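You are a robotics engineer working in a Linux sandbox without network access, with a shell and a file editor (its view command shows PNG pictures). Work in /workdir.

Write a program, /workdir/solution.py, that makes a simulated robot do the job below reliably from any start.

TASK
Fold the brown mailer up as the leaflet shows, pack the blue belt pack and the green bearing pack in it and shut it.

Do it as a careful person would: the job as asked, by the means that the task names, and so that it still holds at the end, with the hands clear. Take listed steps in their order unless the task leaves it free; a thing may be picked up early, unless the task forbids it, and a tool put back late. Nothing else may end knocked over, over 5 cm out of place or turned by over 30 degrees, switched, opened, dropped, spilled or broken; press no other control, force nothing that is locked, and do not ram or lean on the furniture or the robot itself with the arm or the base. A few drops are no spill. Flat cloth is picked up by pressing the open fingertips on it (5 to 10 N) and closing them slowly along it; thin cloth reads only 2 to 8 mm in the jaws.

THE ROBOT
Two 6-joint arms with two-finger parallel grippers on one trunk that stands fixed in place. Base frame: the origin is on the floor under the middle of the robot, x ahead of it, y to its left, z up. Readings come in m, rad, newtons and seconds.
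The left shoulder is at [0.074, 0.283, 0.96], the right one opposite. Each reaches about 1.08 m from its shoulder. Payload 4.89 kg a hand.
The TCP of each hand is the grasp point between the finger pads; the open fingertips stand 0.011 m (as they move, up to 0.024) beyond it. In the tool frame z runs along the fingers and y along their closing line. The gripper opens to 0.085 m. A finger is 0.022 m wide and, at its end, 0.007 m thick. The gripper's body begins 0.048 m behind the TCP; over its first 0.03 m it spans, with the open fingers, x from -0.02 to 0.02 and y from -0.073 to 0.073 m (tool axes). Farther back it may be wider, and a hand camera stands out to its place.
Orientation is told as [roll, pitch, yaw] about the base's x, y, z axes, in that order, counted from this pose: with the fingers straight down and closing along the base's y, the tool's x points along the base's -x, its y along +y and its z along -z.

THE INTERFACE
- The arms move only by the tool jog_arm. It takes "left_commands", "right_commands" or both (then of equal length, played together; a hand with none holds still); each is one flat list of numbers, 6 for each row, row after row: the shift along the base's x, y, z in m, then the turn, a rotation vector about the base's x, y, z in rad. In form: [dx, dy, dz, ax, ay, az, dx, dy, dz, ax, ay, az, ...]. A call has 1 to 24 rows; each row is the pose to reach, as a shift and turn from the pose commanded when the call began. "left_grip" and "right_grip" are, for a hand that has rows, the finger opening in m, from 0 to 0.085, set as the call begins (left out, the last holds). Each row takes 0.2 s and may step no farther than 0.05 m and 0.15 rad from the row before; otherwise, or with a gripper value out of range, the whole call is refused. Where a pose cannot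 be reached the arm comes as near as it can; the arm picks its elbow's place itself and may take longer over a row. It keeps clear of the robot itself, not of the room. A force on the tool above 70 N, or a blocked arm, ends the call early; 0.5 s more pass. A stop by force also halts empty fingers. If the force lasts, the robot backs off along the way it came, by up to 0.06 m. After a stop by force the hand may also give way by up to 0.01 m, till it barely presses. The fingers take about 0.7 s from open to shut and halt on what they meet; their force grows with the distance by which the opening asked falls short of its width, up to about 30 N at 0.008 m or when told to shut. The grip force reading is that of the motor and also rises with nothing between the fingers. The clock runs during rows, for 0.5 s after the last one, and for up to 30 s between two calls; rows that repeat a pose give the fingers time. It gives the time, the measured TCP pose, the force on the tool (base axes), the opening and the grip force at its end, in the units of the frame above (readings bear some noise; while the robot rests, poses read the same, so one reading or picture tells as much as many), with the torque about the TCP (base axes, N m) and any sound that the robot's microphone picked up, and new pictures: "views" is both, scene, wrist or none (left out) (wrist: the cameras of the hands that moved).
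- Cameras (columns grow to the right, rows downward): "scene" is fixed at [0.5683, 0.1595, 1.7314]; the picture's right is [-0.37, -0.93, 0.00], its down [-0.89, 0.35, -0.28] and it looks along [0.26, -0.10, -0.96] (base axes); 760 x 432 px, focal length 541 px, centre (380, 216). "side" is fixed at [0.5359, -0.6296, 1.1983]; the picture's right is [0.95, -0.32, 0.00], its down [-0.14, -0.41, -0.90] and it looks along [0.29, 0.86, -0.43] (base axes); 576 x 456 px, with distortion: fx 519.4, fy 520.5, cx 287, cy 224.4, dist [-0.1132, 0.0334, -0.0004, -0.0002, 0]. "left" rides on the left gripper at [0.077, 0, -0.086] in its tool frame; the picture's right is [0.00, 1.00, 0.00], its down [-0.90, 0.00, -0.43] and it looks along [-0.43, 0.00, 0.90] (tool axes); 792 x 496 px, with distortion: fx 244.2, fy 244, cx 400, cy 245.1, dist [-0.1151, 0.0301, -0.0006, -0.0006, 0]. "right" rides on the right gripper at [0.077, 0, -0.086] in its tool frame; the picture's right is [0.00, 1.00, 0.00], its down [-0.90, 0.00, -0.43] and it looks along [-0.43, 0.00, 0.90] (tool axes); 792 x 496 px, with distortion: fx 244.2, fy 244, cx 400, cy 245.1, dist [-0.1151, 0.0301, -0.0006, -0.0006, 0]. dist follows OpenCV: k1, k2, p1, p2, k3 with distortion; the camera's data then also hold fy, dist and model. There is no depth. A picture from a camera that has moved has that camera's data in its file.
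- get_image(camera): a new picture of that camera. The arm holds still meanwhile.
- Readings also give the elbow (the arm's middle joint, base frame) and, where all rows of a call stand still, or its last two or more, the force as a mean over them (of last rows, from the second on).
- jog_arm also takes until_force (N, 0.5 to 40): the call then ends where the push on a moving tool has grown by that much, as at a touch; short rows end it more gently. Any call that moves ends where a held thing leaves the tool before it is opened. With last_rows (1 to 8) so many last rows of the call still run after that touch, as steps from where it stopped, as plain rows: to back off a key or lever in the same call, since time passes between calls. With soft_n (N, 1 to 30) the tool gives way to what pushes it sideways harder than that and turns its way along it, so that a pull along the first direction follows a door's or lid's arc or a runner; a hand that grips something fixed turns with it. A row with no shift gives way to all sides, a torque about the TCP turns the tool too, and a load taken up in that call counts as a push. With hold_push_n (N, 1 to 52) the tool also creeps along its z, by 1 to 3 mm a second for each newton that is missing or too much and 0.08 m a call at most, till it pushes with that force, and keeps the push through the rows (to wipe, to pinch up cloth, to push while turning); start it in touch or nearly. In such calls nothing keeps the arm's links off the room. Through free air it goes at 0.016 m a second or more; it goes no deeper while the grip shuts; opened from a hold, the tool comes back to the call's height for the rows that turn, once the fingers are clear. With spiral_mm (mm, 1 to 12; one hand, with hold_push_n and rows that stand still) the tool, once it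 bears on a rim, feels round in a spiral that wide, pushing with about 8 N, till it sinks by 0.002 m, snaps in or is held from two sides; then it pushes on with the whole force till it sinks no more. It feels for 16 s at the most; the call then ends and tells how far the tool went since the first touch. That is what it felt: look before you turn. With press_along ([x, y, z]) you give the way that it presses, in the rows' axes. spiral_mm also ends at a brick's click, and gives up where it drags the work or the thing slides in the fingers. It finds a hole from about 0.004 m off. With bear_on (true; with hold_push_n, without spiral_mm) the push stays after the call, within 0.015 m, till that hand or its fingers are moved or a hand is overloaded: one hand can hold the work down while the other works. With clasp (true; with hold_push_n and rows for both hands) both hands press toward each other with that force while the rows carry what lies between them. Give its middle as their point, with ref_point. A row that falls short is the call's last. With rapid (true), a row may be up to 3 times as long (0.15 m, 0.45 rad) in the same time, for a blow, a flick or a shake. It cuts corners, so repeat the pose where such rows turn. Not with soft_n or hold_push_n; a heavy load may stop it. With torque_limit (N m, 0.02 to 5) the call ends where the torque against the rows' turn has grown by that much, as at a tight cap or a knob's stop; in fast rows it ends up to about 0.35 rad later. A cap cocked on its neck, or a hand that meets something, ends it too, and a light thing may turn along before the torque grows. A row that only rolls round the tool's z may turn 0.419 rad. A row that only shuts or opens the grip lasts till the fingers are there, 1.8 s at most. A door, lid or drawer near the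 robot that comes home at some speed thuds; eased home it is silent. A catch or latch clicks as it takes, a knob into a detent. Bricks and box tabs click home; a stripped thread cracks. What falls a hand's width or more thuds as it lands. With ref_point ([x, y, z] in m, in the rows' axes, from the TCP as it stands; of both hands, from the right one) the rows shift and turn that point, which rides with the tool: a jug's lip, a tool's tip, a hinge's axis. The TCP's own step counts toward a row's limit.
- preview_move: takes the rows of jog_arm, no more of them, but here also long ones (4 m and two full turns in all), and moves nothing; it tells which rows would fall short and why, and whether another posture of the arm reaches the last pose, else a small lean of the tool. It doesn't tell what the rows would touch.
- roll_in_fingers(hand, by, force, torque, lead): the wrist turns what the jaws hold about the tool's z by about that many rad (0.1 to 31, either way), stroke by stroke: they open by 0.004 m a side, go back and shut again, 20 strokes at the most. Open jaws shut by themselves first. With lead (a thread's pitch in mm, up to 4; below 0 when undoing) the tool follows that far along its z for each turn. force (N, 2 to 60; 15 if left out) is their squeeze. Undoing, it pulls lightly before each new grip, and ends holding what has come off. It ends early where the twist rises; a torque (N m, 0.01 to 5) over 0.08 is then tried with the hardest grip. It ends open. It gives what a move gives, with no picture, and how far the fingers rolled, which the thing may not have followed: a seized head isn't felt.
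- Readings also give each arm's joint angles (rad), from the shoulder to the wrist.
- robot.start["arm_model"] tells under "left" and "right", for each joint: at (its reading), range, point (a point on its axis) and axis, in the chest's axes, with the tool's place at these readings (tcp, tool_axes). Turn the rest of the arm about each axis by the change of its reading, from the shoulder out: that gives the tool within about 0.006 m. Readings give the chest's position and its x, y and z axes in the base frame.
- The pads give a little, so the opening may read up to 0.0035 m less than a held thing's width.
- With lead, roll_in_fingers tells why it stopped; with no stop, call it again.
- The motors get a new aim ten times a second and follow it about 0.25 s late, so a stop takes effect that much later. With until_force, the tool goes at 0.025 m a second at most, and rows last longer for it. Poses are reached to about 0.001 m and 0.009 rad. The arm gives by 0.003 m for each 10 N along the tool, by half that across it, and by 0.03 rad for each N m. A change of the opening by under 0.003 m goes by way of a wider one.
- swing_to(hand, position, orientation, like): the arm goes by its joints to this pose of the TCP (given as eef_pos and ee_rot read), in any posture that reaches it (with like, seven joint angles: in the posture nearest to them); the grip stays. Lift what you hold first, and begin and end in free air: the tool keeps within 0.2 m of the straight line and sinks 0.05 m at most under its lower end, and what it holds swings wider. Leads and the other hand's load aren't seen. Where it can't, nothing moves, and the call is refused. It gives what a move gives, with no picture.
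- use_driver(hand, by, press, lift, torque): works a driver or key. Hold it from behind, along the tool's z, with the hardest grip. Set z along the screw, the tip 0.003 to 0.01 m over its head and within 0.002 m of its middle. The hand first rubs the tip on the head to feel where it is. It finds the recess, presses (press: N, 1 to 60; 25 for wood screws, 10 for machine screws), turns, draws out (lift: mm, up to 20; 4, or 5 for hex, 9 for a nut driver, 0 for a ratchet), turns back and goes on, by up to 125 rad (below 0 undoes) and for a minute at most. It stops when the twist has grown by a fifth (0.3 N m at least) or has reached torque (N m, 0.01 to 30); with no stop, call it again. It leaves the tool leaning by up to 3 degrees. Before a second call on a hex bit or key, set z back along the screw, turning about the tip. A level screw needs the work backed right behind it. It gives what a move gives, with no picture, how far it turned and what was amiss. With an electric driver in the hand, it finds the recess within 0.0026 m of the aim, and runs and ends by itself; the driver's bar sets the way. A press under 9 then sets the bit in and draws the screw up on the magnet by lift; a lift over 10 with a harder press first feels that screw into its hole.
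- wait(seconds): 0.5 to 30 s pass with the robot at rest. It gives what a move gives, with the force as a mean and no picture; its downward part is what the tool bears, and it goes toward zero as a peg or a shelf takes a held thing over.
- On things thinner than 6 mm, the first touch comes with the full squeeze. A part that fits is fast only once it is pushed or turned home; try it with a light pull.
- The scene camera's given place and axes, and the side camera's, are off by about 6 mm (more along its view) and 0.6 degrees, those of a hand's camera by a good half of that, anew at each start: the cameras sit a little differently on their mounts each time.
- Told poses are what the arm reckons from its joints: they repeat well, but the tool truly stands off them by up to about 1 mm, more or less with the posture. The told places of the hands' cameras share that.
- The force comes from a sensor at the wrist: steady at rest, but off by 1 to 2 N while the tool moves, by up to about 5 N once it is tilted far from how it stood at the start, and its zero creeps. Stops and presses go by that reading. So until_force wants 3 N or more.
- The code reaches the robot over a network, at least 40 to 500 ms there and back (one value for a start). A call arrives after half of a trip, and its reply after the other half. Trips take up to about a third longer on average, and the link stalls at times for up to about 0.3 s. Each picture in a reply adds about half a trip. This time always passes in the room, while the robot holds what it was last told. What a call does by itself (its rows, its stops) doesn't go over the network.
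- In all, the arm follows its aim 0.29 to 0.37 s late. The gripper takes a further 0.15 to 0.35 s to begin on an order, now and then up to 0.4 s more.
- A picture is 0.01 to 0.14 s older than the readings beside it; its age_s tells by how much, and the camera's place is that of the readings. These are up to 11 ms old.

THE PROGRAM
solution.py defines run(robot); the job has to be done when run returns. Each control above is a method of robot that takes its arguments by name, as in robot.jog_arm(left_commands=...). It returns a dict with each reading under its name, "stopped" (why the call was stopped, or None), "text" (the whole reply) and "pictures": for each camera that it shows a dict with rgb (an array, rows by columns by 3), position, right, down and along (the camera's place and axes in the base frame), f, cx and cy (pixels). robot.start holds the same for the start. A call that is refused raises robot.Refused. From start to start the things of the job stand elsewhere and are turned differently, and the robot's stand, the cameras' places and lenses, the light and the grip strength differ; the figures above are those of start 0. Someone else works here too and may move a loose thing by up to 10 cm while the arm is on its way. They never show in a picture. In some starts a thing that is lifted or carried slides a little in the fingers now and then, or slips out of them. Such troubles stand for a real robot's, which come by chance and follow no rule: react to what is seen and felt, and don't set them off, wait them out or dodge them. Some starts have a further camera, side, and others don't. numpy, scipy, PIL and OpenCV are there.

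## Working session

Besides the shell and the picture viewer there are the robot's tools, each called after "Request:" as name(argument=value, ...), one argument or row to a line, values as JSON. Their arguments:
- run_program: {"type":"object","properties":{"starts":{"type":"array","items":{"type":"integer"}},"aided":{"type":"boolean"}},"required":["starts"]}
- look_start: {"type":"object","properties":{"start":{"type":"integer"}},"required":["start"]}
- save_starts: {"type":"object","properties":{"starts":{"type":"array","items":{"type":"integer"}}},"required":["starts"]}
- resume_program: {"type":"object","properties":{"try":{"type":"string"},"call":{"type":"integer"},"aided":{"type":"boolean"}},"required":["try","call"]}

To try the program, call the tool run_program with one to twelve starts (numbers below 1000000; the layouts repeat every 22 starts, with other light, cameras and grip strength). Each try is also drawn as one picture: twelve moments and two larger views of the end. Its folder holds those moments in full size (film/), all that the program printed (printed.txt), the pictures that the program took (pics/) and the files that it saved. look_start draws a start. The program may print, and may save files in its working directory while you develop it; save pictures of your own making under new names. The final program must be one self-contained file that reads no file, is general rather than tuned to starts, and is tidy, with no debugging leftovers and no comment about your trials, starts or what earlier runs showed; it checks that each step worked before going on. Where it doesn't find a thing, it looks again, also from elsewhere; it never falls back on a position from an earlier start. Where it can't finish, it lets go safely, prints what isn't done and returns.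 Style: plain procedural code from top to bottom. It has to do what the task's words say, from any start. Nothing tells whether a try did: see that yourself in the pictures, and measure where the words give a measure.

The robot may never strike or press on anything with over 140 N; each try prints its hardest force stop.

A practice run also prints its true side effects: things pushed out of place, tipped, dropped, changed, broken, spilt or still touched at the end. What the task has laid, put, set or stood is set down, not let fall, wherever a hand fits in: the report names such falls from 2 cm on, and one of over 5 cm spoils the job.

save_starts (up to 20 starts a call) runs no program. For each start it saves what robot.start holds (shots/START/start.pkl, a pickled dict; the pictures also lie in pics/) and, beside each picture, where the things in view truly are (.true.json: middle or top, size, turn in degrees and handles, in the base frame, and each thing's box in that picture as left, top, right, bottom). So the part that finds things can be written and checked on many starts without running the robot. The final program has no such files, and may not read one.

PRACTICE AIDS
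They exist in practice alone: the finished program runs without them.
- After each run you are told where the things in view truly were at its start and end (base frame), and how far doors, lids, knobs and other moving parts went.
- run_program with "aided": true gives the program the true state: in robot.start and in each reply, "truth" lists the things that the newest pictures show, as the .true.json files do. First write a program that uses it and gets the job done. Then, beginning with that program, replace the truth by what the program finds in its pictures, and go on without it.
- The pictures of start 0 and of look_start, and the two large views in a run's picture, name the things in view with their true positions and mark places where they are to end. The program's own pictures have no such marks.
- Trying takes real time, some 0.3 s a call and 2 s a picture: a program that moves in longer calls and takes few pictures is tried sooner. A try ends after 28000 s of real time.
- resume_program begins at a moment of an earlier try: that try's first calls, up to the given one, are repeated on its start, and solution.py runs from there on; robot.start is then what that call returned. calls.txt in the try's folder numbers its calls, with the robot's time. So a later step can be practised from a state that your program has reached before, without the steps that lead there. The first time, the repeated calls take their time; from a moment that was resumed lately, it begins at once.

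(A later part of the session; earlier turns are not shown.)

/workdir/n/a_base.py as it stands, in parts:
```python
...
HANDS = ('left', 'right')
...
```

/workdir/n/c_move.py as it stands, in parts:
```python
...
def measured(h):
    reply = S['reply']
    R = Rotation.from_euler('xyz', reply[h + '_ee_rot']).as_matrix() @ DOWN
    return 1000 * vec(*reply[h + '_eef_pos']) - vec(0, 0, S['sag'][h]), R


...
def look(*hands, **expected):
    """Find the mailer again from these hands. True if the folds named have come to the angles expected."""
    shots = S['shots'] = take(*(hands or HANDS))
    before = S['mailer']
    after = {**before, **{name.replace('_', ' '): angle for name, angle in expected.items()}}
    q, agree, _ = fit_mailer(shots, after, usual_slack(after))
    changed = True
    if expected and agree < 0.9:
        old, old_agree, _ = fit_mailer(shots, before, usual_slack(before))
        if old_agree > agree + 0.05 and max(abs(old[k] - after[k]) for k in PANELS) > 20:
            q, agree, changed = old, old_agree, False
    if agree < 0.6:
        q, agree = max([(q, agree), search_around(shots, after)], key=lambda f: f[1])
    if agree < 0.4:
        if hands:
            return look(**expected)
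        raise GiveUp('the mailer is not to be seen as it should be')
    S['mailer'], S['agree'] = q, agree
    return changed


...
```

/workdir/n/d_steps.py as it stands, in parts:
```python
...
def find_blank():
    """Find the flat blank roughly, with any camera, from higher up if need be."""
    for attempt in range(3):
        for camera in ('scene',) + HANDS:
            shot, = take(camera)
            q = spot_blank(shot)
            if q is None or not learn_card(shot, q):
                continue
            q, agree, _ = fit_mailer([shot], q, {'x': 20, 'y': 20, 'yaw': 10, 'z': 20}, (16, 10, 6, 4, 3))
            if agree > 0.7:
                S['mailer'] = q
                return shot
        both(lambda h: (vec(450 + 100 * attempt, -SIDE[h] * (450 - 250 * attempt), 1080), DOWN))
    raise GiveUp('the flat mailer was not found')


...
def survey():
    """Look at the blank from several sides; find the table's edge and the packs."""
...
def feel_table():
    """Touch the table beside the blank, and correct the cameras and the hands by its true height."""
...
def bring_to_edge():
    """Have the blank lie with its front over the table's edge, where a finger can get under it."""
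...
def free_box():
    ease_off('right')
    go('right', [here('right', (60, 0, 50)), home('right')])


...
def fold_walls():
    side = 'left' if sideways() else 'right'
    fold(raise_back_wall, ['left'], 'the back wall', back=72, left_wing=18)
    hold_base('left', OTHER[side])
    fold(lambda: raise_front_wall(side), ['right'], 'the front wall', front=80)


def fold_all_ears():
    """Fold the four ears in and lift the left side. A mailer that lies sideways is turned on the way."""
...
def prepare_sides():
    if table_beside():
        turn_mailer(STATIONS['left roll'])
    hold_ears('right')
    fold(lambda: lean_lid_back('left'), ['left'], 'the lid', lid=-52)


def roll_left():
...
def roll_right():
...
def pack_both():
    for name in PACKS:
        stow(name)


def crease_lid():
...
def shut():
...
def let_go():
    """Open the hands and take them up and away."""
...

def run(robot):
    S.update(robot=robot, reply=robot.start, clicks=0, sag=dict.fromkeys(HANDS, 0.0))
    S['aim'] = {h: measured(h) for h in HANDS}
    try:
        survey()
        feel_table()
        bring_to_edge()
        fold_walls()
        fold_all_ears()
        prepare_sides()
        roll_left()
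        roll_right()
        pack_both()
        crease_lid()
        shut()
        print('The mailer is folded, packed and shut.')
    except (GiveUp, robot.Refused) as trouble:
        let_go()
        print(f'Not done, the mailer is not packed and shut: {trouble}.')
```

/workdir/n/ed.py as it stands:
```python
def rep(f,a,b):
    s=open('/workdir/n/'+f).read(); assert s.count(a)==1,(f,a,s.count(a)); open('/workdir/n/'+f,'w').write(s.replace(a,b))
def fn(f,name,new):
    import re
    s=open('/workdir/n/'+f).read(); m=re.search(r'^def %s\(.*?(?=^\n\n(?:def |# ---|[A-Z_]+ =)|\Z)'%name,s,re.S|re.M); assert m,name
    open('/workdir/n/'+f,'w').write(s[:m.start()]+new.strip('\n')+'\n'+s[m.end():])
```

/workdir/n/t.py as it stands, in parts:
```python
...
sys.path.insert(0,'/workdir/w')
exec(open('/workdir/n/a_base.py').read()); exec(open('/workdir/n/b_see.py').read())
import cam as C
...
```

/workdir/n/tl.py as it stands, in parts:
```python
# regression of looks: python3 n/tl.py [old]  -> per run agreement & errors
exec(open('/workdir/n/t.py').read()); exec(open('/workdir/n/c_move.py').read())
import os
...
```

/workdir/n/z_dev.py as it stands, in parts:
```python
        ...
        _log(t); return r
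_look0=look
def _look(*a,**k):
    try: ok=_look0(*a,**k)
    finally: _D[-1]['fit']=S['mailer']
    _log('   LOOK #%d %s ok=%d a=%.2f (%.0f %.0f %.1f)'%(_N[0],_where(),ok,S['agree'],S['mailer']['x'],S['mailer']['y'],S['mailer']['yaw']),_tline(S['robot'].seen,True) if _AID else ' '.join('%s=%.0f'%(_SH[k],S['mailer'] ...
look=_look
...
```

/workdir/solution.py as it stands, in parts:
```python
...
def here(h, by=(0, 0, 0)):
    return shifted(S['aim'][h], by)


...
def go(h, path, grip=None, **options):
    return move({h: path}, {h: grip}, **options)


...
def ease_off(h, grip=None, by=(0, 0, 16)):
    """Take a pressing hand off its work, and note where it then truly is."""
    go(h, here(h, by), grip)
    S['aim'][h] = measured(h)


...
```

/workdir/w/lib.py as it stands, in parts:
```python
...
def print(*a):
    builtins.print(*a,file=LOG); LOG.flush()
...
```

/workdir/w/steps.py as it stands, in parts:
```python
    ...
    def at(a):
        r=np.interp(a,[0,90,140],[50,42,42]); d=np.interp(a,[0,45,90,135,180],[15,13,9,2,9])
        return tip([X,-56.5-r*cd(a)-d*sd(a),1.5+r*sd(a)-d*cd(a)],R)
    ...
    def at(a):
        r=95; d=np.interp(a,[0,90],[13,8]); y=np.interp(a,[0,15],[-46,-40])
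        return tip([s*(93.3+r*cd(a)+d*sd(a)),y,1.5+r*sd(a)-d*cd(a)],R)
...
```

```bash
cd /workdir; sed -n '/== crease_lid/,$p' runs/052_start119/log.txt | cut -c1-200 | tail -48; grep -c shut_lid runs/05[012]_*/log.txt
```

```text
#243 566s crease_flap L(-0.4 57.0 158.2) F(1 0 1) w12.1/0 
#244 567s crease_flap L(-0.8 57.1 173.9) F(1 0 -0) w12.1/0 
#245 570s crease_flap L(-0.8 56.8 174.3) F(0 0 -0) w2.8/35 
#246 573s crease_flap L(-0.6 152.1 117.9) F(-0 6 5) w2.8/36 
#247 576s crease_flap L(-1.0 23.4 166.4) F(1 4 -2) w2.8/35 
#248 578s crease_flap L(-0.4 61.2 171.9) F(-1 0 -1) w2.8/36 
#249 580s crease_flap L(-0.4 59.4 172.9) F(-0 1 -1) w40.0/0 
#250 585s crease_flap L(-200.0 0.5 138.0) F(0 -0 1) w40.0/0 
#251 586s ease/free_box R(98.5 -29.6 64.5) F(1 -1 -1) w0.0/32 
#252 590s free_box R(200.4 -0.0 135.5) F(-0 0 -0) w0.0/33 
   LOOK #254 crease_lid ok=1 a=0.94 (616 109 -89.0) front=86 back=89 flap=64
== shut call 254 edge 615.6 98.2 -89.0
#255 596s hold_box R(98.2 -15.1 67.0) F(2 -1 -1) w0.0/33 
#256 598s bear/hold_box R(98.4 -15.1 58.1) F(2 -1 -0) w0.0/31 TOUCH
#257 600s pres/hold_box R(97.2 -15.1 57.9) F(2 -7 18) w0.0/31 
#258 605s shut_lid L(-19.8 41.2 153.9) F(0 -0 0) w85.3/0 
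#259 608s shut_lid L(-20.4 -51.8 111.7) F(0 1 1) w78.4/1 
#260 611s shut_lid L(-20.4 -51.2 108.7) F(0 1 1) w70.7/1 
#261 614s shut_lid L(-20.4 -6.2 79.5) F(0 -4 2) w71.3/2 
#262 618s shut_lid L(-20.4 -17.6 74.1) F(-0 3 14) w74.1/22 
#263 619s shut_lid L(-20.5 -26.3 67.7) F(1 -3 1) w68.5/2 stopped in row 4 (left hand): the held thing left the tool; the commanded pose is now the measured one
#264 621s shut_lid L(-19.9 -36.3 64.7) F(0 2 2) w70.4/1 
#265 623s shut_lid L(-19.8 -33.3 61.3) F(1 -0 4) w70.4/1 TOUCH
#266 628s shut_lid L(-199.7 0.7 142.3) F(0 -1 1) w70.1/0 
#267 630s ease/free_box R(98.2 -14.9 64.7) F(1 -1 -1) w0.0/33 
#268 634s free_box R(199.8 -0.3 135.5) F(-1 -0 -0) w0.0/33 
   LOOK #270 is_shut ok=0 a=0.69 (614 109 -87.4) front=77 back=90 lid=46 flap=56
#271 639s hold_box R(98.3 -15.6 66.5) F(1 -1 -1) w0.0/33 
#272 641s bear/hold_box R(98.1 -15.2 58.1) F(2 -1 -0) w0.0/32 TOUCH
#273 643s pres/hold_box R(97.3 -15.1 57.7) F(2 -5 18) w0.0/31 
#274 648s shut_lid L(-19.9 -42.2 119.2) F(0 -0 0) w84.9/0 
#275 651s shut_lid L(-20.0 -51.7 109.9) F(-1 1 1) w78.1/0 
#276 653s shut_lid L(-19.9 -51.8 106.7) F(0 1 1) w70.1/0 
#277 656s shut_lid L(-20.2 -7.2 78.6) F(1 -3 1) w70.4/2 
#278 659s shut_lid L(-20.4 -19.2 66.9) F(0 4 6) w70.7/4 
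#279 661s shut_lid L(-20.2 -36.9 64.3) F(1 3 4) w70.4/2 
#280 663s shut_lid L(-19.8 -33.9 56.7) F(-1 4 15) w71.9/7 
#281 668s shut_lid L(-199.6 0.5 142.7) F(1 -0 1) w70.1/0 
#282 669s ease/free_box R(98.3 -15.4 64.5) F(1 -1 -1) w0.0/33 
#283 673s free_box R(199.7 0.3 135.4) F(-0 -0 -1) w0.0/33 
   LOOK #285 is_shut ok=1 a=0.93 (616 109 -88.2) front=89 back=92 lid=92 flap=90
GIVE UP GiveUp("the lid's right wing is outside")

#289 678s let_go L(-199.6 -4.1 149.7) F(0 0 -0) w85.3/0 
#290 684s let_go L(-200.6 -24.5 269.9) F(0 0 -1) w85.3/0 
#291 686s let_go R(200.2 1.1 136.9) F(-1 -0 -0) w20.1/0 
#292 692s let_go R(199.8 -19.1 257.4) F(-0 -0 -1) w20.1/0 
END cpu 14
runs/050_start12/log.txt:0
runs/050_start31/log.txt:0
runs/050_start34/log.txt:9
runs/050_start9/log.txt:9
runs/051_start100/log.txt:0
runs/051_start101/log.txt:8
runs/051_start102/log.txt:9
runs/051_start103/log.txt:9
runs/051_start104/log.txt:0
runs/051_start105/log.txt:8
runs/051_start106/log.txt:9
runs/051_start107/log.txt:8
runs/051_start108/log.txt:8
runs/051_start109/log.txt:9
runs/051_start110/log.txt:9
runs/051_start111/log.txt:8
runs/052_start112/log.txt:9
runs/052_start113/log.txt:9
runs/052_start114/log.txt:9
runs/052_start115/log.txt:9
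runs/052_start116/log.txt:9
runs/052_start117/log.txt:9
runs/052_start118/log.txt:9
runs/052_start119/log.txt:17
runs/052_start120/log.txt:9
runs/052_start121/log.txt:9
runs/052_start122/log.txt:9
runs/052_start123/log.txt:9
```

View /tmp/m.png

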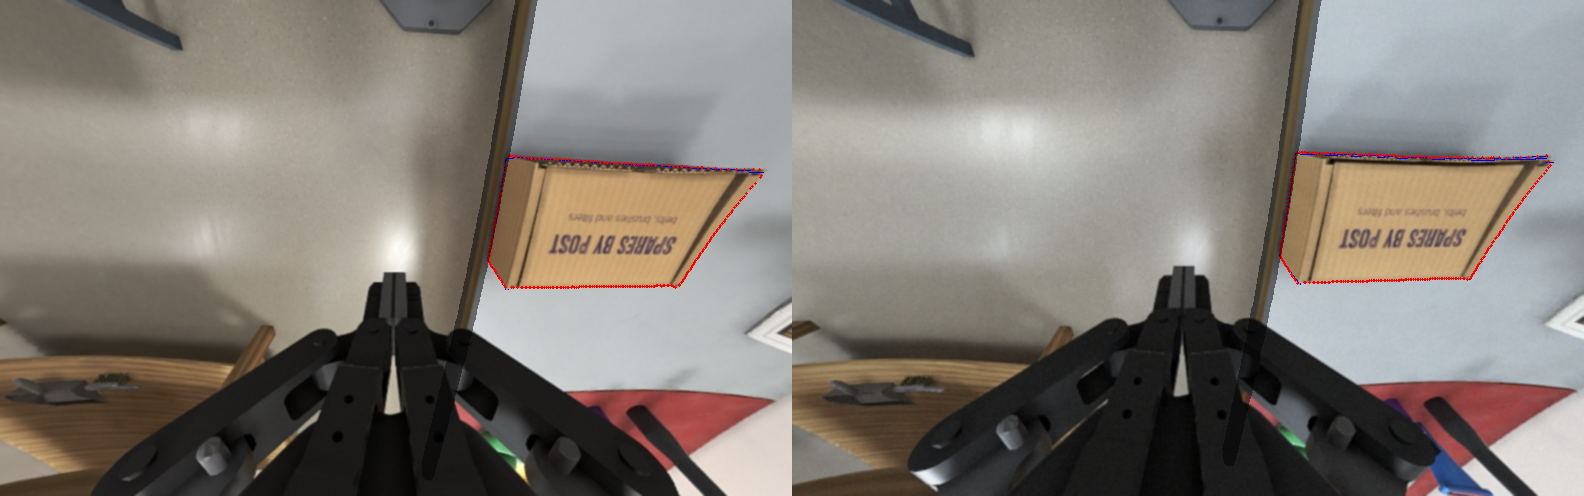

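```bash
cd /workdir; grep -h "carry" runs/04[2-9]_*/log.txt runs/05*/log.txt | grep -c . ; grep "carry" runs/04[2-9]_*/log.txt runs/05*/log.txt | grep -i "left the tool\|thud\|heard" | cut -c1-250; cat runs/052_start112/printed.txt | head -20; ls runs/052_start112; grep -h "GRIP" runs/05[12]*/log.txt | awk '{print $5,$6}' | sort | uniq -c
```

```text
677
runs/042_start2/log.txt:#159 319s carry L(-199.4 0.3 138.8) F(0 1 -0) w53.1 heard: thud
runs/042_start21/log.txt:#156 309s carry L(-111.8 0.3 76.2) F(-0 1 -2) w0.0 stopped in row 21 (left hand): the held thing left the tool; the commanded pose is now the measured one
runs/042_start6/log.txt:#165 385s carry L(-200.0 0.2 139.1) F(1 -0 -1) w52.7 heard: thud
runs/047_start26/log.txt:#176 378s carry R(192.1 -11.1 4.4) F(0 0 -2) w0.0/2 stopped in row 13 (right hand): the held thing left the tool; the commanded pose is now the measured one
The mailer is folded, packed and shut.
calls.txt
d001_scene.png
d003_left.png
d004_right.png
d006_left.png
d007_right.png
d009_left.png
d010_right.png
d012_left.png
d013_right.png
d018_left.png
d019_right.png
d034_left.png
d042_right.png
d046_right.png
d051_right.png
d054_left.png
d055_right.png
d062_left.png
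d066_left.png
d070_left.png
d080_left.png
d081_right.png
d086_left.png
d089_left.png
d112_right.png
d116_right.png
d144_left.png
d145_right.png
d147_left.png
d149_left.png
d157_left.png
d158_right.png
d159_left.png
d160_right.png
d165_left.png
d166_right.png
d167_left.png
d168_right.png
d170_right.png
d172_right.png
d180_left.png
d181_right.png
d182_left.png
d183_right.png
d185_right.png
d187_right.png
d195_left.png
d196_right.png
d197_left.png
d198_right.png
d230_left.png
d231_right.png
d246_left.png
d247_right.png
data.pkl
film
film.png
log.txt
pics
printed.txt
solution.py
states.txt
     11 'shift', 0,
      2 'shift', 23.5,
     48 'stow', 0,
```

```bash
cd /workdir; cat > /tmp/p.py <<'E'
exec(open('/workdir/n/ed.py').read())
rep('c_move.py',"S['mailer'], S['agree'] = q, agree","S['mailer'] = q")
rep('z_dev.py',"_look0=look\n","""_fm0=fit_mailer; _AG=[]
def fit_mailer(*a,**k):
    r=_fm0(*a,**k); _AG.append(r); return r
_look0=look
""")
rep('z_dev.py',"ok,S['agree'],","ok,([r[1] for r in _AG if r[0] is S['mailer']] or [0])[-1],")
rep('z_dev.py',"    finally: _D[-1]['fit']=S['mailer']","    finally: _D[-1]['fit']=S['mailer']; _pk.dump(_D,open('data.pkl','wb'))")
fn('d_steps.py','run','''
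def run(robot):
    S.update(robot=robot, reply=robot.start, clicks=0, sag=dict.fromkeys(HANDS, 0.0))
    S['aim'] = {h: measured(h) for h in HANDS}
    undone = 'folded, packed or shut'
    try:
        survey()
        feel_table()
        bring_to_edge()
        fold_walls()
        fold_all_ears()
        prepare_sides()
        roll_left()
        roll_right()
        undone = 'packed or shut'
        pack_both()
        undone = 'shut'
        crease_lid()
        shut()
        print('The mailer is folded, packed and shut.')
    except (GiveUp, robot.Refused) as trouble:
        let_go()
        print(f'The mailer is not {undone}: {trouble}.')
''')
rep('a_base.py',"S = {}\n","""# What the steps share: the robot, its last reply, the hands' aims, the model of the mailer, the places of the packs.
S = {}
""")
E
python3 /tmp/p.py; ./mk final; awk 'length>120{print FILENAME":"FNR": "length}' solution.py; python3 -m pyflakes solution.py 2>/dev/null; grep -n "#" solution.py | grep -v "# -----"; wc solution.py; grep -n "print\|open(" solution.py
```

```text
solution.py:1295: 121
solution.py:1404: 124
17:TABLE = 740.0    # a first guess at the table's height, which is then measured
18:INSET = 32.0     # the middle of the base lies this far behind the table's edge while it is folded
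19:# On a table beside the robot no one place suits both arms for all folds. The mailer goes from station to
20:# station, each given as the way along the table's edge, the way behind it and the turn from it.
25:# What the steps share: the robot, its last reply, the hands' aims, the model of the mailer, the places of the packs.
 1574  9440 67021 solution.py
1550:            print(f'The {h} hand could not be drawn back.')
1571:        print('The mailer is folded, packed and shut.')
1574:        print(f'The mailer is not {undone}: {trouble}.')
```

```bash
cd /workdir; sed -n '/== pack_both/,/== crease_lid/p' runs/047_start26/log.txt | cut -c1-220; sed -n '1295p;1404p' solution.py
```

```text
== pack_both call 144 edge 65.4 -2.7
   GRIP ['left', 0, 0, 'stow', 0, 8, 45, 67, np.float64(-51.06658988852996)]
#145 326s pick_up L(-264.0 67.2 128.3) F(0 1 1) w85.3/0 
   PACK blue 1 0.27 (-302 28) -78 true (-303 30 8) -77
#147 329s pick_up L(-199.7 -0.2 147.8) F(-0 1 -0) w85.3/0 
   GRIP ['left', 0, 0, 'stow', 0, 8, 45, 67, np.float64(-78.06658988852996)]
#148 331s pick_up L(-301.7 27.5 128.9) F(-0 0 0) w85.3/0 
   PACK blue 1 0.34 (-302 28) -78 true (-303 30 8) -77
#150 333s pick_up L(-301.7 27.7 44.3) F(-0 -0 0) w67.3/0 
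   PACK blue 1 0.34 (-302 28) -78 true (-303 30 8) -77
#152 336s pick_up L(-301.7 27.7 12.5) F(-0 0 1) w67.3/0 
#153 338s pick_up L(-301.7 27.8 7.9) F(0 1 0) w44.3/23 
#154 344s carry L(-0.1 -1.9 29.6) F(-0 0 0) w44.3/23 
#155 345s carry L(0.0 -1.9 12.2) F(-0 1 0) w44.3/22 
#156 347s carry L(-0.0 -1.8 13.1) F(-1 1 1) w50.4/0 
#157 351s carry L(-200.3 -0.9 137.7) F(0 0 -0) w50.4/0 
   LOOK #159 stow ok=1 a=0.88 (674 44 -92.9) off(-2.3 -0.5 0.1 t0) lt=80(90) li=99(90) lw=48 rw=53
   PACK blue 2 0.38 (-0 -2) -0 true (-3 -2 11) -0
#162 357s push_blue_back L(0.1 -41.4 28.1) F(-0 1 0) w36.4/0 
#163 358s push_blue_back L(-0.0 -41.2 8.2) F(-1 0 1) w36.4/0 
#164 360s push_blue_back L(-0.5 -6.2 9.0) F(0 0 0) w36.4/0 
#165 363s push_blue_back L(-199.8 -0.3 136.2) F(-1 0 0) w36.4/0 
   LOOK #167 stow ok=1 a=0.93 (676 44 -92.8) off(-2.4 -0.3 0.1 t0) lt=80(90) li=99(90) lw=48 rw=53
   PACK blue 2 0.39 (-2 26) -0 true (-3 25 11) -0
   GRIP ['right', -90, 0, 'stow', 0, 3.5, 75, 85, np.float64(-48.1683351858502)]
#170 368s pick_up R(263.7 174.5 117.4) F(1 -1 -0) w85.3/0 
   PACK green 1 0.39 (261 178) -48 true (261 179 8) -48
#172 370s pick_up R(261.3 178.4 39.5) F(0 -0 0) w85.3/0 
   PACK green 1 0.43 (261 178) -48 true (261 179 8) -48
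#174 373s pick_up R(261.0 178.7 7.8) F(0 0 -0) w85.3/0 
#175 375s pick_up R(261.1 178.7 4.2) F(0 -0 0) w74.9/23 
#176 378s carry R(192.1 -11.1 4.4) F(0 0 -2) w0.0/2 stopped in row 13 (right hand): the held thing left the tool; the commanded pose is now the measured one
#177 381s carry R(191.4 -12.5 18.4) F(1 -0 -0) w83.2/0 
#178 383s carry R(200.1 -1.4 148.8) F(0 -0 -0) w83.2/0 
   LOOK #180 stow ok=1 a=0.89 (675 45 -92.7) off(-1.9 0.4 -0.0 t0) lt=80(90) li=99(90) lw=48 rw=53
   PACK green 2 0.41 (238 84) -21 true (236 85 8) -20
   GRIP ['right', -90, 0, 'stow', 0, 3.5, 75, 85, np.float64(-21.275964631371266)]
#183 387s pick_up R(237.3 82.4 117.8) F(0 0 0) w83.2/0 
   PACK green 1 0.39 (238 84) -21 true (236 85 8) -20
#185 389s pick_up R(238.3 82.3 39.7) F(0 0 -0) w83.2/0 
   PACK green 1 0.42 (238 84) -21 true (236 85 8) -20
#187 392s pick_up R(237.1 82.7 8.0) F(0 -0 -0) w83.2/0 
#188 394s pick_up R(237.4 82.6 5.4) F(0 -0 2) w74.9/23 
#189 398s carry R(-1.2 -21.3 27.0) F(0 0 -1) w74.9/23 
#190 400s carry R(-0.7 -21.7 8.4) F(0 0 -0) w74.9/23 TOUCH
#191 402s carry R(-0.7 -21.7 11.5) F(0 0 -0) w83.2/0 
#192 405s carry R(200.3 -1.1 146.9) F(0 -0 -0) w83.2/0 
   LOOK #194 stow ok=1 a=0.89 (675 45 -92.9) off(-2.0 0.5 0.2 t0) lt=80(90) li=99(90) lw=48 rw=53
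   PACK green 2 0.47 (1 -19) -0 true (-0 -19 11) -0
== crease_lid call 196 edge 66.6 -2.7
        path = [at(*middle[:2], 10, azimuth), at(*gate, 10)] + [at(x, -150, 10), at(x, -145, 75), at(x, y, 75)] * stowing
        go('right', [finger(*p) for p in ((135, 8), (125, 16), (112, 28), (90, 34), (70, 34), (56, 26), (50, 16))], step=10)
```

```bash
cd /workdir; cat > /tmp/p.py <<'E'
exec(open('/workdir/n/ed.py').read())
rep('d_steps.py',"""        path = [at(*middle[:2], 10, azimuth), at(*gate, 10)] + [at(x, -150, 10), at(x, -145, 75), at(x, y, 75)] * stowing
""","""        path = [at(*middle[:2], 10, azimuth), at(*gate, 10)]
        if stowing:
            path += [at(x, -150, 10), at(x, -145, 75), at(x, y, 75)]
""")
rep('d_steps.py',"""        go('right', [finger(*p) for p in ((135, 8), (125, 16), (112, 28), (90, 34), (70, 34), (56, 26), (50, 16))], step=10)
""","""        go('right', [finger(*p) for p in sweep], step=10)
""")
rep('d_steps.py',"""    ease_off('right')
    go('right', [here('right', (50, -20, 40))""","""    sweep = ((135, 8), (125, 16), (112, 28), (90, 34), (70, 34), (56, 26), (50, 16))
    ease_off('right')
    go('right', [here('right', (50, -20, 40))""")
E
python3 /tmp/p.py; python3 n/dry.py 0,9 2>&1 | tail -8; ./mk final; awk 'length>120{print FILENAME":"FNR": "length}' solution.py; tail -5 solution.py; cp solution.py bak/final_a.py
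```

```text
START 9
   blue [-168. -328.] -15 ['right', 0, 0, 'stow', 0, 8, 45, 67, -15]
   green [-306.  256.] -73 ['left', 90, 25, 'shift', 0, 4, 75, 85, -73]
   green [-200.  265.] -73 ['left', -90, 0, 'stow', 0, 4, 75, 85, -73]
The mailer is folded, packed and shut.
  t 517 calls 210
     hold_base l box=0.01
     fold_ear r arm=0.01
        shut()
        print('The mailer is folded, packed and shut.')
    except (GiveUp, robot.Refused) as trouble:
        let_go()
        print(f'The mailer is not {undone}: {trouble}.')
```

Request:
run_program(
  starts=[124,125,126,127,128,129,130,131,132,133,134,135],
  aided=false,
)

```text
start 124: the program ran to its end; ended at 548 s after 237 calls; force stops 0; side effects: none; picture: runs/053_start124/film.png
truly, at the start (base frame, m): brown mailer middle [0.762, 0.108, 0.741], turned -111.0 degrees; blue belt pack middle [0.878, 0.44, 0.748], turned 160.0 degrees; brown mailer inside top [0.766, 0.106, 0.743], turned -111.0 degrees; green bearing pack middle [0.803, -0.124, 0.748], turned 101.0 degrees; brown mailer right inner wall middle [0.694, -0.066, 0.741], turned to 0.0 degrees (shut 90.0, open 0.0); brown mailer right front ear middle [0.642, 0.031, 0.741], turned to -0.0 degrees (shut 90.0, open 0.0); brown mailer right wall top middle [0.706, -0.037, 0.741], turned to 0.0 degrees (shut 90.0, open 0.0); brown mailer right outer wall middle [0.718, -0.007, 0.741], turned to -0.0 degrees (shut 90.0, open 0.0); brown mailer left front ear middle [0.725, 0.245, 0.741], turned to -0.0 degrees (shut 90.0, open 0.0); brown mailer front wall middle [0.682, 0.138, 0.741], turned to 0.0 degrees (shut 90.0, open 0.0); brown mailer right back ear middle [0.799, -0.03, 0.741], turned to 0.0 degrees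 (shut 90.0, open 0.0); green cloth middle [0.738, -0.349, 0.755], its own corners [[0.784, -0.305, 0.741], [0.672, -0.336, 0.741], [0.655, -0.407, 0.741], [0.863, -0.376, 0.741]], 30% lying open; brown mailer left outer wall middle [0.806, 0.222, 0.741], turned to -0.0 degrees (shut 90.0, open 0.0); brown mailer left wall top middle [0.818, 0.252, 0.741], turned to 0.0 degrees (shut 90.0, open 0.0); brown mailer left inner wall middle [0.83, 0.282, 0.741], turned to 0.0 degrees (shut 90.0, open 0.0); brown mailer right lid wing middle [0.883, -0.05, 0.741], turned to 0.0 degrees (shut 90.0, open 0.0)
truly, at the end (base frame, m): brown mailer middle [0.678, 0.158, 0.741], turned -88.0 degrees; blue belt pack middle [0.705, 0.158, 0.751], turned 91.0 degrees; brown mailer inside top [0.682, 0.158, 0.743], turned -88.0 degrees; green bearing pack middle [0.657, 0.159, 0.751], turned 91.0 degrees; brown mailer right wall top middle [0.68, 0.068, 0.799], turned to 92.7 degrees (shut 90.0, open 0.0); brown mailer left wall top middle [0.676, 0.248, 0.799], turned to 91.5 degrees (shut 90.0, open 0.0); brown mailer right outer wall middle [0.681, 0.065, 0.771], turned to 89.5 degrees (shut 90.0, open 0.0); brown mailer left outer wall middle [0.676, 0.252, 0.771], turned to 89.5 degrees (shut 90.0, open 0.0); brown mailer right lid wing middle [0.68, 0.077, 0.776], turned to 91.7 degrees (shut 90.0, open 0.0); brown mailer right inner wall middle [0.68, 0.072, 0.771], turned to 86.6 degrees (shut 90.0, open 0.0); brown mailer right front ear middle [0.648, 0.067, 0.77], turned to 89.5 degrees (shut 90.0, open 0.0); brown mailer left lid wing middle [0.676, 0.239, 0.776], turned to 91.6 degrees (shut 90.0, open 0.0); brown mailer left inner wall middle [0.676, 0.244, 0.771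], turned to 87.8 degrees (shut 90.0, open 0.0); brown mailer right back ear middle [0.711, 0.069, 0.769], turned to 89.5 degrees (shut 90.0, open 0.0); brown mailer left back ear middle [0.707, 0.249, 0.769], turned to 89.5 degrees (shut 90.0, open 0.0); brown mailer left front ear middle [0.643, 0.247, 0.77], turned to 89.5 degrees (shut 90.0, open 0.0)
truly, parts that move: brown mailer right inner wall turns from 90 (shut) to 0 (open) degrees: 0 at the start, 0 to 108.6 on the way, 86.6 at the end; brown mailer right front ear turns from 90 (shut) to 0 (open) degrees: -0 at the start, -18.9 to 157.9 on the way, 89.5 at the end; brown mailer right wall top turns from 90 (shut) to 0 (open) degrees: 0 at the start, 0 to 99.3 on the way, 92.7 at the end; brown mailer right outer wall turns from 90 (shut) to 0 (open) degrees: -0 at the start, -0 to 90.4 on the way, 89.5 at the end; brown mailer left front ear turns from 90 (shut) to 0 (open) degrees: -0 at the start, -18.9 to 161.3 on the way, 89.5 at the end; brown mailer front wall turns from 90 (shut) to 0 (open) degrees: 0 at the start, -0.8 to 142.1 on the way, 87.9 at the end; brown mailer right back ear turns from 90 (shut) to 0 (open) degrees: 0 at the start, -17.1 to 159.7 on the way, 89.5 at the end; brown mailer left outer wall turns from 90 (shut) to 0 (open) degrees: -0 at the start, -0 to 90.4 on the way, 89.5 at the end
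The mailer is folded, packed and shut.

start 125: the program ran to its end; ended at 502 s after 247 calls; force stops 0; side effects: none; picture: runs/053_start125/film.png
truly, at the start (base frame, m): brown mailer middle [0.736, 0.165, 0.741], turned -76.0 degrees; blue belt pack middle [0.887, 0.394, 0.748], turned 29.0 degrees; brown mailer inside top [0.74, 0.165, 0.743], turned -76.0 degrees; green bearing pack middle [0.974, -0.035, 0.748], turned 62.0 degrees; brown mailer left inner wall middle [0.691, 0.346, 0.741], turned to 0.0 degrees (shut 90.0, open 0.0); brown mailer right front ear middle [0.682, 0.033, 0.741], turned to -0.0 degrees (shut 90.0, open 0.0); brown mailer left wall top middle [0.699, 0.315, 0.741], turned to 0.0 degrees (shut 90.0, open 0.0); brown mailer left front ear middle [0.627, 0.256, 0.741], turned to -0.0 degrees (shut 90.0, open 0.0); brown mailer left outer wall middle [0.707, 0.283, 0.741], turned to -0.0 degrees (shut 90.0, open 0.0); brown mailer right inner wall middle [0.782, -0.017, 0.741], turned to 0.0 degrees (shut 90.0, open 0.0); brown mailer right wall top middle [0.774, 0.014, 0.741], turned to 0.0 degrees (shut 90.0, open 0.0); brown mailer left back ear middle [0.79, 0.296, 0.741], turned to 0.0 degrees (shut 90.0, open 0.0); brown mailer right outer wall middle [0.766, 0.046, 0.741], turned to -0.0 degrees (shut 90.0, open 0.0); brown mailer front wall middle [0.654, 0.144, 0.741], turned to 0.0 degrees (shut 90.0, open 0.0); green cloth middle [0.738, -0.349, 0.755], its own corners [[0.784, -0.305, 0.741], [0.672, -0.336, 0.741], [0.655, -0.407, 0.741], [0.863, -0.376, 0.741]], 30% lying open; brown mailer left lid wing middle [0.877, 0.306, 0.741], turned to 0.0 degrees (shut 90.0, open 0.0)
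truly, at the end (base frame, m): brown mailer middle [0.68, 0.163, 0.741], turned -89.0 degrees; blue belt pack middle [0.709, 0.161, 0.751], turned 91.0 degrees; brown mailer inside top [0.684, 0.163, 0.743], turned -89.0 degrees; green bearing pack middle [0.656, 0.161, 0.751], turned 91.0 degrees; brown mailer left wall top middle [0.679, 0.253, 0.799], turned to 92.1 degrees (shut 90.0, open 0.0); brown mailer right wall top middle [0.681, 0.073, 0.799], turned to 92.6 degrees (shut 90.0, open 0.0); brown mailer left outer wall middle [0.679, 0.256, 0.771], turned to 89.5 degrees (shut 90.0, open 0.0); brown mailer right outer wall middle [0.681, 0.069, 0.771], turned to 89.5 degrees (shut 90.0, open 0.0); brown mailer left lid wing middle [0.679, 0.244, 0.776], turned to 91.4 degrees (shut 90.0, open 0.0); brown mailer left inner wall middle [0.679, 0.249, 0.771], turned to 87.2 degrees (shut 90.0, open 0.0); brown mailer right lid wing middle [0.681, 0.081, 0.776], turned to 90.0 degrees (shut 90.0, open 0.0); brown mailer left front ear middle [0.645, 0.252, 0.771], turned to 89.5 degrees (shut 90.0, open 0.0); brown mailer left back ear middle [0.71, 0.253, 0.769], turned to 89.5 degrees (shut 90.0, open 0.0); brown mailer right inner wall middle [0.681, 0.076, 0.771], turned to 86.6 degrees (shut 90.0, open 0.0); brown mailer right front ear middle [0.648, 0.072, 0.771], turned to 89.5 degrees (shut 90.0, open 0.0); brown mailer right back ear middle [0.712, 0.073, 0.769], turned to 89.5 degrees (shut 90.0, open 0.0)
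truly, parts that move: brown mailer left inner wall turns from 90 (shut) to 0 (open) degrees: 0 at the start, 0 to 109.5 on the way, 87.2 at the end; brown mailer right front ear turns from 90 (shut) to 0 (open) degrees: -0 at the start, -25 to 153.5 on the way, 89.5 at the end; brown mailer left wall top turns from 90 (shut) to 0 (open) degrees: 0 at the start, 0 to 98 on the way, 92.1 at the end; brown mailer left front ear turns from 90 (shut) to 0 (open) degrees: -0 at the start, -25 to 160 on the way, 89.5 at the end; brown mailer left outer wall turns from 90 (shut) to 0 (open) degrees: -0 at the start, -0 to 90.4 on the way, 89.5 at the end; brown mailer right inner wall turns from 90 (shut) to 0 (open) degrees: 0 at the start, 0 to 109.3 on the way, 86.6 at the end; brown mailer right wall top turns from 90 (shut) to 0 (open) degrees: 0 at the start, 0 to 98.4 on the way, 92.6 at the end; brown mailer left back ear turns from 90 (shut) to 0 (open) degrees: 0 at the start, -15.8 to 158.3 on the way, 89.5 at the end
The mailer is folded, packed and shut.

start 126: the program ran to its end; ended at 535 s after 274 calls; force stops 0; side effects: none; picture: runs/053_start126/film.png
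truly, at the start (base frame, m): brown mailer middle [0.778, 0.233, 0.741], turned -67.0 degrees; blue belt pack middle [1.033, 0.486, 0.748], turned -94.0 degrees; brown mailer inside top [0.782, 0.235, 0.743], turned -67.0 degrees; green bearing pack middle [0.973, -0.028, 0.748], turned -58.0 degrees; brown mailer left front ear middle [0.656, 0.306, 0.741], turned to -0.0 degrees (shut 90.0, open 0.0); brown mailer left inner wall middle [0.706, 0.405, 0.741], turned to 0.0 degrees (shut 90.0, open 0.0); brown mailer left wall top middle [0.718, 0.376, 0.741], turned to 0.0 degrees (shut 90.0, open 0.0); brown mailer left outer wall middle [0.731, 0.346, 0.741], turned to -0.0 degrees (shut 90.0, open 0.0); brown mailer front wall middle [0.7, 0.2, 0.741], turned to 0.0 degrees (shut 90.0, open 0.0); brown mailer left back ear middle [0.811, 0.372, 0.741], turned to 0.0 degrees (shut 90.0, open 0.0); brown mailer back wall middle [0.857, 0.266, 0.741], turned to -0.0 degrees (shut 90.0, open 0.0); brown mailer left lid wing middle [0.895, 0.394, 0.741], turned to 0.0 degrees (shut 90.0, open 0.0); brown mailer right front ear middle [0.745, 0.095, 0.741], turned to -0.0 degrees (shut 90.0, open 0.0); brown mailer right outer wall middle [0.826, 0.12, 0.741], turned to -0.0 degrees (shut 90.0, open 0.0); brown mailer lid middle [0.934, 0.299, 0.741], turned to -0.0 degrees (shut 90.0, open 0.0)
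truly, at the end (base frame, m): brown mailer middle [0.725, 0.164, 0.741], turned -88.0 degrees; blue belt pack middle [0.755, 0.165, 0.751], turned -87.0 degrees; brown mailer inside top [0.729, 0.164, 0.743], turned -88.0 degrees; green bearing pack middle [0.7, 0.164, 0.751], turned -87.0 degrees; brown mailer right wall top middle [0.729, 0.073, 0.799], turned to 91.7 degrees (shut 90.0, open 0.0); brown mailer left wall top middle [0.722, 0.254, 0.799], turned to 92.2 degrees (shut 90.0, open 0.0); brown mailer right outer wall middle [0.729, 0.07, 0.771], turned to 89.5 degrees (shut 90.0, open 0.0); brown mailer left outer wall middle [0.722, 0.257, 0.771], turned to 89.5 degrees (shut 90.0, open 0.0); brown mailer right lid wing middle [0.729, 0.082, 0.776], turned to 90.6 degrees (shut 90.0, open 0.0); brown mailer right inner wall middle [0.729, 0.077, 0.771], turned to 87.6 degrees (shut 90.0, open 0.0); brown mailer right front ear middle [0.696, 0.072, 0.771], turned to 89.5 degrees (shut 90.0, open 0.0); brown mailer left lid wing middle [0.722, 0.246, 0.776], turned to 88.9 degrees (shut 90.0, open 0.0); brown mailer right back ear middle [0.76, 0.075, 0.769], turned to 89.5 degrees (shut 90.0, open 0.0); brown mailer left inner wall middle [0.722, 0.25, 0.771], turned to 87.1 degrees (shut 90.0, open 0.0); brown mailer left front ear middle [0.688, 0.252, 0.771], turned to 89.5 degrees (shut 90.0, open 0.0); brown mailer left back ear middle [0.753, 0.255, 0.769], turned to 89.5 degrees (shut 90.0, open 0.0)
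truly, parts that move: brown mailer left front ear turns from 90 (shut) to 0 (open) degrees: -0 at the start, -16.1 to 159.8 on the way, 89.5 at the end; brown mailer left inner wall turns from 90 (shut) to 0 (open) degrees: 0 at the start, 0 to 109.2 on the way, 87.1 at the end; brown mailer left wall top turns from 90 (shut) to 0 (open) degrees: 0 at the start, 0 to 98.1 on the way, 92.2 at the end; brown mailer left outer wall turns from 90 (shut) to 0 (open) degrees: -0 at the start, -0 to 90.4 on the way, 89.5 at the end; brown mailer front wall turns from 90 (shut) to 0 (open) degrees: 0 at the start, -1.1 to 141 on the way, 86.1 at the end; brown mailer left back ear turns from 90 (shut) to 0 (open) degrees: 0 at the start, -16.8 to 157.4 on the way, 89.5 at the end; brown mailer back wall turns from 90 (shut) to 0 (open) degrees: -0 at the start, -0.6 to 142.8 on the way, 91.3 at the end; brown mailer left lid wing turns from 90 (shut) to 0 (open) degrees: 0 at the start, 0 to 171.1 on the way, 88.9 at the end
The mailer is folded, packed and shut.

start 127: the program ran to its end; ended at 469 s after 235 calls; force stops 0; side effects: none; picture: runs/053_start127/film.png
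truly, at the start (base frame, m): brown mailer middle [0.767, 0.057, 0.741], turned -119.0 degrees; blue belt pack middle [0.936, 0.29, 0.748], turned 0.0 degrees; brown mailer inside top [0.77, 0.055, 0.743], turned -119.0 degrees; green bearing pack middle [0.927, -0.266, 0.748], turned 49.0 degrees; brown mailer left front ear middle [0.749, 0.198, 0.741], turned to -0.0 degrees (shut 90.0, open 0.0); green cloth middle [0.738, -0.449, 0.755], its own corners [[0.784, -0.405, 0.741], [0.672, -0.436, 0.741], [0.655, -0.507, 0.741], [0.863, -0.476, 0.741]], 30% lying open; brown mailer right inner wall middle [0.675, -0.106, 0.741], turned to 0.0 degrees (shut 90.0, open 0.0); brown mailer right wall top middle [0.691, -0.078, 0.741], turned to 0.0 degrees (shut 90.0, open 0.0); purple dusting nozzle middle [0.902, -0.355, 0.779], turned -90.0 degrees; brown mailer front wall middle [0.692, 0.099, 0.741], turned to 0.0 degrees (shut 90.0, open 0.0); brown mailer left inner wall middle [0.858, 0.219, 0.741], turned to 0.0 degrees (shut 90.0, open 0.0); brown mailer left wall top middle [0.842, 0.192, 0.741], turned to 0.0 degrees (shut 90.0, open 0.0); brown mailer right outer wall middle [0.706, -0.05, 0.741], turned to -0.0 degrees (shut 90.0, open 0.0); brown mailer left outer wall middle [0.827, 0.163, 0.741], turned to -0.0 degrees (shut 90.0, open 0.0); brown mailer right back ear middle [0.784, -0.085, 0.741], turned to 0.0 degrees (shut 90.0, open 0.0); white narrow nozzle middle [0.902, -0.445, 0.782], turned -90.0 degrees
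truly, at the end (base frame, m): brown mailer middle [0.676, 0.075, 0.741], turned -90.0 degrees; blue belt pack middle [0.704, 0.077, 0.751], turned 90.0 degrees; brown mailer inside top [0.68, 0.075, 0.743], turned -90.0 degrees; green bearing pack middle [0.656, 0.074, 0.751], turned 91.0 degrees; brown mailer left wall top middle [0.676, 0.166, 0.799], turned to 92.2 degrees (shut 90.0, open 0.0); brown mailer right wall top middle [0.676, -0.015, 0.799], turned to 92.7 degrees (shut 90.0, open 0.0); brown mailer left outer wall middle [0.676, 0.169, 0.771], turned to 89.5 degrees (shut 90.0, open 0.0); brown mailer right outer wall middle [0.676, -0.018, 0.771], turned to 89.5 degrees (shut 90.0, open 0.0); brown mailer left lid wing middle [0.676, 0.158, 0.776], turned to 89.4 degrees (shut 90.0, open 0.0); brown mailer left inner wall middle [0.676, 0.162, 0.771], turned to 87.1 degrees (shut 90.0, open 0.0); brown mailer right lid wing middle [0.677, -0.007, 0.776], turned to 89.2 degrees (shut 90.0, open 0.0); brown mailer right inner wall middle [0.676, -0.011, 0.771], turned to 86.6 degrees (shut 90.0, open 0.0); brown mailer left front ear middle [0.642, 0.165, 0.771], turned to 89.5 degrees (shut 90.0, open 0.0); brown mailer right front ear middle [0.643, -0.015, 0.771], turned to 89.5 degrees (shut 90.0, open 0.0); brown mailer left back ear middle [0.707, 0.166, 0.769], turned to 89.5 degrees (shut 90.0, open 0.0); brown mailer right back ear middle [0.707, -0.015, 0.769], turned to 89.5 degrees (shut 90.0, open 0.0)
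truly, parts that move: brown mailer left front ear turns from 90 (shut) to 0 (open) degrees: -0 at the start, -20.2 to 161.7 on the way, 89.5 at the end; brown mailer right inner wall turns from 90 (shut) to 0 (open) degrees: 0 at the start, 0 to 108.9 on the way, 86.6 at the end; brown mailer right wall top turns from 90 (shut) to 0 (open) degrees: 0 at the start, 0 to 98.5 on the way, 92.7 at the end; brown mailer front wall turns from 90 (shut) to 0 (open) degrees: 0 at the start, -0.9 to 142.4 on the way, 85.6 at the end; brown mailer left inner wall turns from 90 (shut) to 0 (open) degrees: 0 at the start, 0 to 108.8 on the way, 87.1 at the end; brown mailer left wall top turns from 90 (shut) to 0 (open) degrees: 0 at the start, 0 to 97.9 on the way, 92.2 at the end; brown mailer right outer wall turns from 90 (shut) to 0 (open) degrees: -0 at the start, -0 to 90.4 on the way, 89.5 at the end; brown mailer left outer wall turns from 90 (shut) to 0 (open) degrees: -0 at the start, -0 to 90.3 on the way, 89.5 at the end
The mailer is folded, packed and shut.

start 128: the program ran to its end; ended at 603 s after 248 calls; force stops 0; side effects: none; picture: runs/053_start128/film.png
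truly, at the start (base frame, m): brown mailer middle [0.781, 0.16, 0.741], turned -71.0 degrees; blue belt pack middle [0.965, 0.397, 0.748], turned 168.0 degrees; brown mailer inside top [0.785, 0.162, 0.743], turned -71.0 degrees; green bearing pack middle [1.032, -0.019, 0.748], turned -159.0 degrees; brown mailer left front ear middle [0.665, 0.242, 0.741], turned to -0.0 degrees (shut 90.0, open 0.0); brown mailer left inner wall middle [0.722, 0.337, 0.741], turned to 0.0 degrees (shut 90.0, open 0.0); brown mailer left wall top middle [0.732, 0.307, 0.741], turned to 0.0 degrees (shut 90.0, open 0.0); brown mailer left outer wall middle [0.742, 0.276, 0.741], turned to -0.0 degrees (shut 90.0, open 0.0); brown mailer front wall middle [0.701, 0.133, 0.741], turned to 0.0 degrees (shut 90.0, open 0.0); brown mailer left back ear middle [0.825, 0.296, 0.741], turned to 0.0 degrees (shut 90.0, open 0.0); brown mailer back wall middle [0.863, 0.188, 0.741], turned to -0.0 degrees (shut 90.0, open 0.0)
truly, at the end (base frame, m): brown mailer middle [0.728, 0.163, 0.741], turned -89.0 degrees; blue belt pack middle [0.757, 0.163, 0.751], turned 91.0 degrees; brown mailer inside top [0.732, 0.163, 0.743], turned -89.0 degrees; green bearing pack middle [0.709, 0.162, 0.751], turned -89.0 degrees; brown mailer left wall top middle [0.726, 0.253, 0.799], turned to 92.0 degrees (shut 90.0, open 0.0); brown mailer right wall top middle [0.729, 0.073, 0.799], turned to 92.8 degrees (shut 90.0, open 0.0); brown mailer left outer wall middle [0.726, 0.256, 0.771], turned to 89.5 degrees (shut 90.0, open 0.0); brown mailer right outer wall middle [0.729, 0.069, 0.771], turned to 89.5 degrees (shut 90.0, open 0.0); brown mailer left lid wing middle [0.727, 0.244, 0.776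], turned to 91.9 degrees (shut 90.0, open 0.0); brown mailer left inner wall middle [0.726, 0.249, 0.771], turned to 87.3 degrees (shut 90.0, open 0.0); brown mailer right lid wing middle [0.729, 0.082, 0.776], turned to 92.4 degrees (shut 90.0, open 0.0); brown mailer right inner wall middle [0.729, 0.076, 0.771], turned to 86.5 degrees (shut 90.0, open 0.0); brown mailer left back ear middle [0.757, 0.253, 0.769], turned to 89.5 degrees (shut 90.0, open 0.0); brown mailer right front ear middle [0.695, 0.072, 0.771], turned to 89.5 degrees (shut 90.0, open 0.0); brown mailer left front ear middle [0.693, 0.252, 0.771], turned to 89.5 degrees (shut 90.0, open 0.0); brown mailer right back ear middle [0.76, 0.073, 0.769], turned to 89.5 degrees (shut 90.0, open 0.0)
truly, parts that move: brown mailer left front ear turns from 90 (shut) to 0 (open) degrees: -0 at the start, -23.6 to 160.3 on the way, 89.5 at the end; brown mailer left inner wall turns from 90 (shut) to 0 (open) degrees: 0 at the start, 0 to 109.3 on the way, 87.3 at the end; brown mailer left wall top turns from 90 (shut) to 0 (open) degrees: 0 at the start, 0 to 93.9 on the way, 92 at the end; brown mailer left outer wall turns from 90 (shut) to 0 (open) degrees: -0 at the start, -0 to 90.3 on the way, 89.5 at the end; brown mailer front wall turns from 90 (shut) to 0 (open) degrees: 0 at the start, -1 to 143.8 on the way, 85.3 at the end; brown mailer left back ear turns from 90 (shut) to 0 (open) degrees: 0 at the start, -17.1 to 159.1 on the way, 89.5 at the end; brown mailer back wall turns from 90 (shut) to 0 (open) degrees: -0 at the start, -0.5 to 142.7 on the way, 91.3 at the end; brown mailer right front ear turns from 90 (shut) to 0 (open) degrees: -0 at the start, -23.6 to 154.8 on the way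, 89.5 at the end
The mailer is folded, packed and shut.

start 129: the program ran to its end; ended at 506 s after 259 calls; force stops 0; side effects: none; picture: runs/053_start129/film.png
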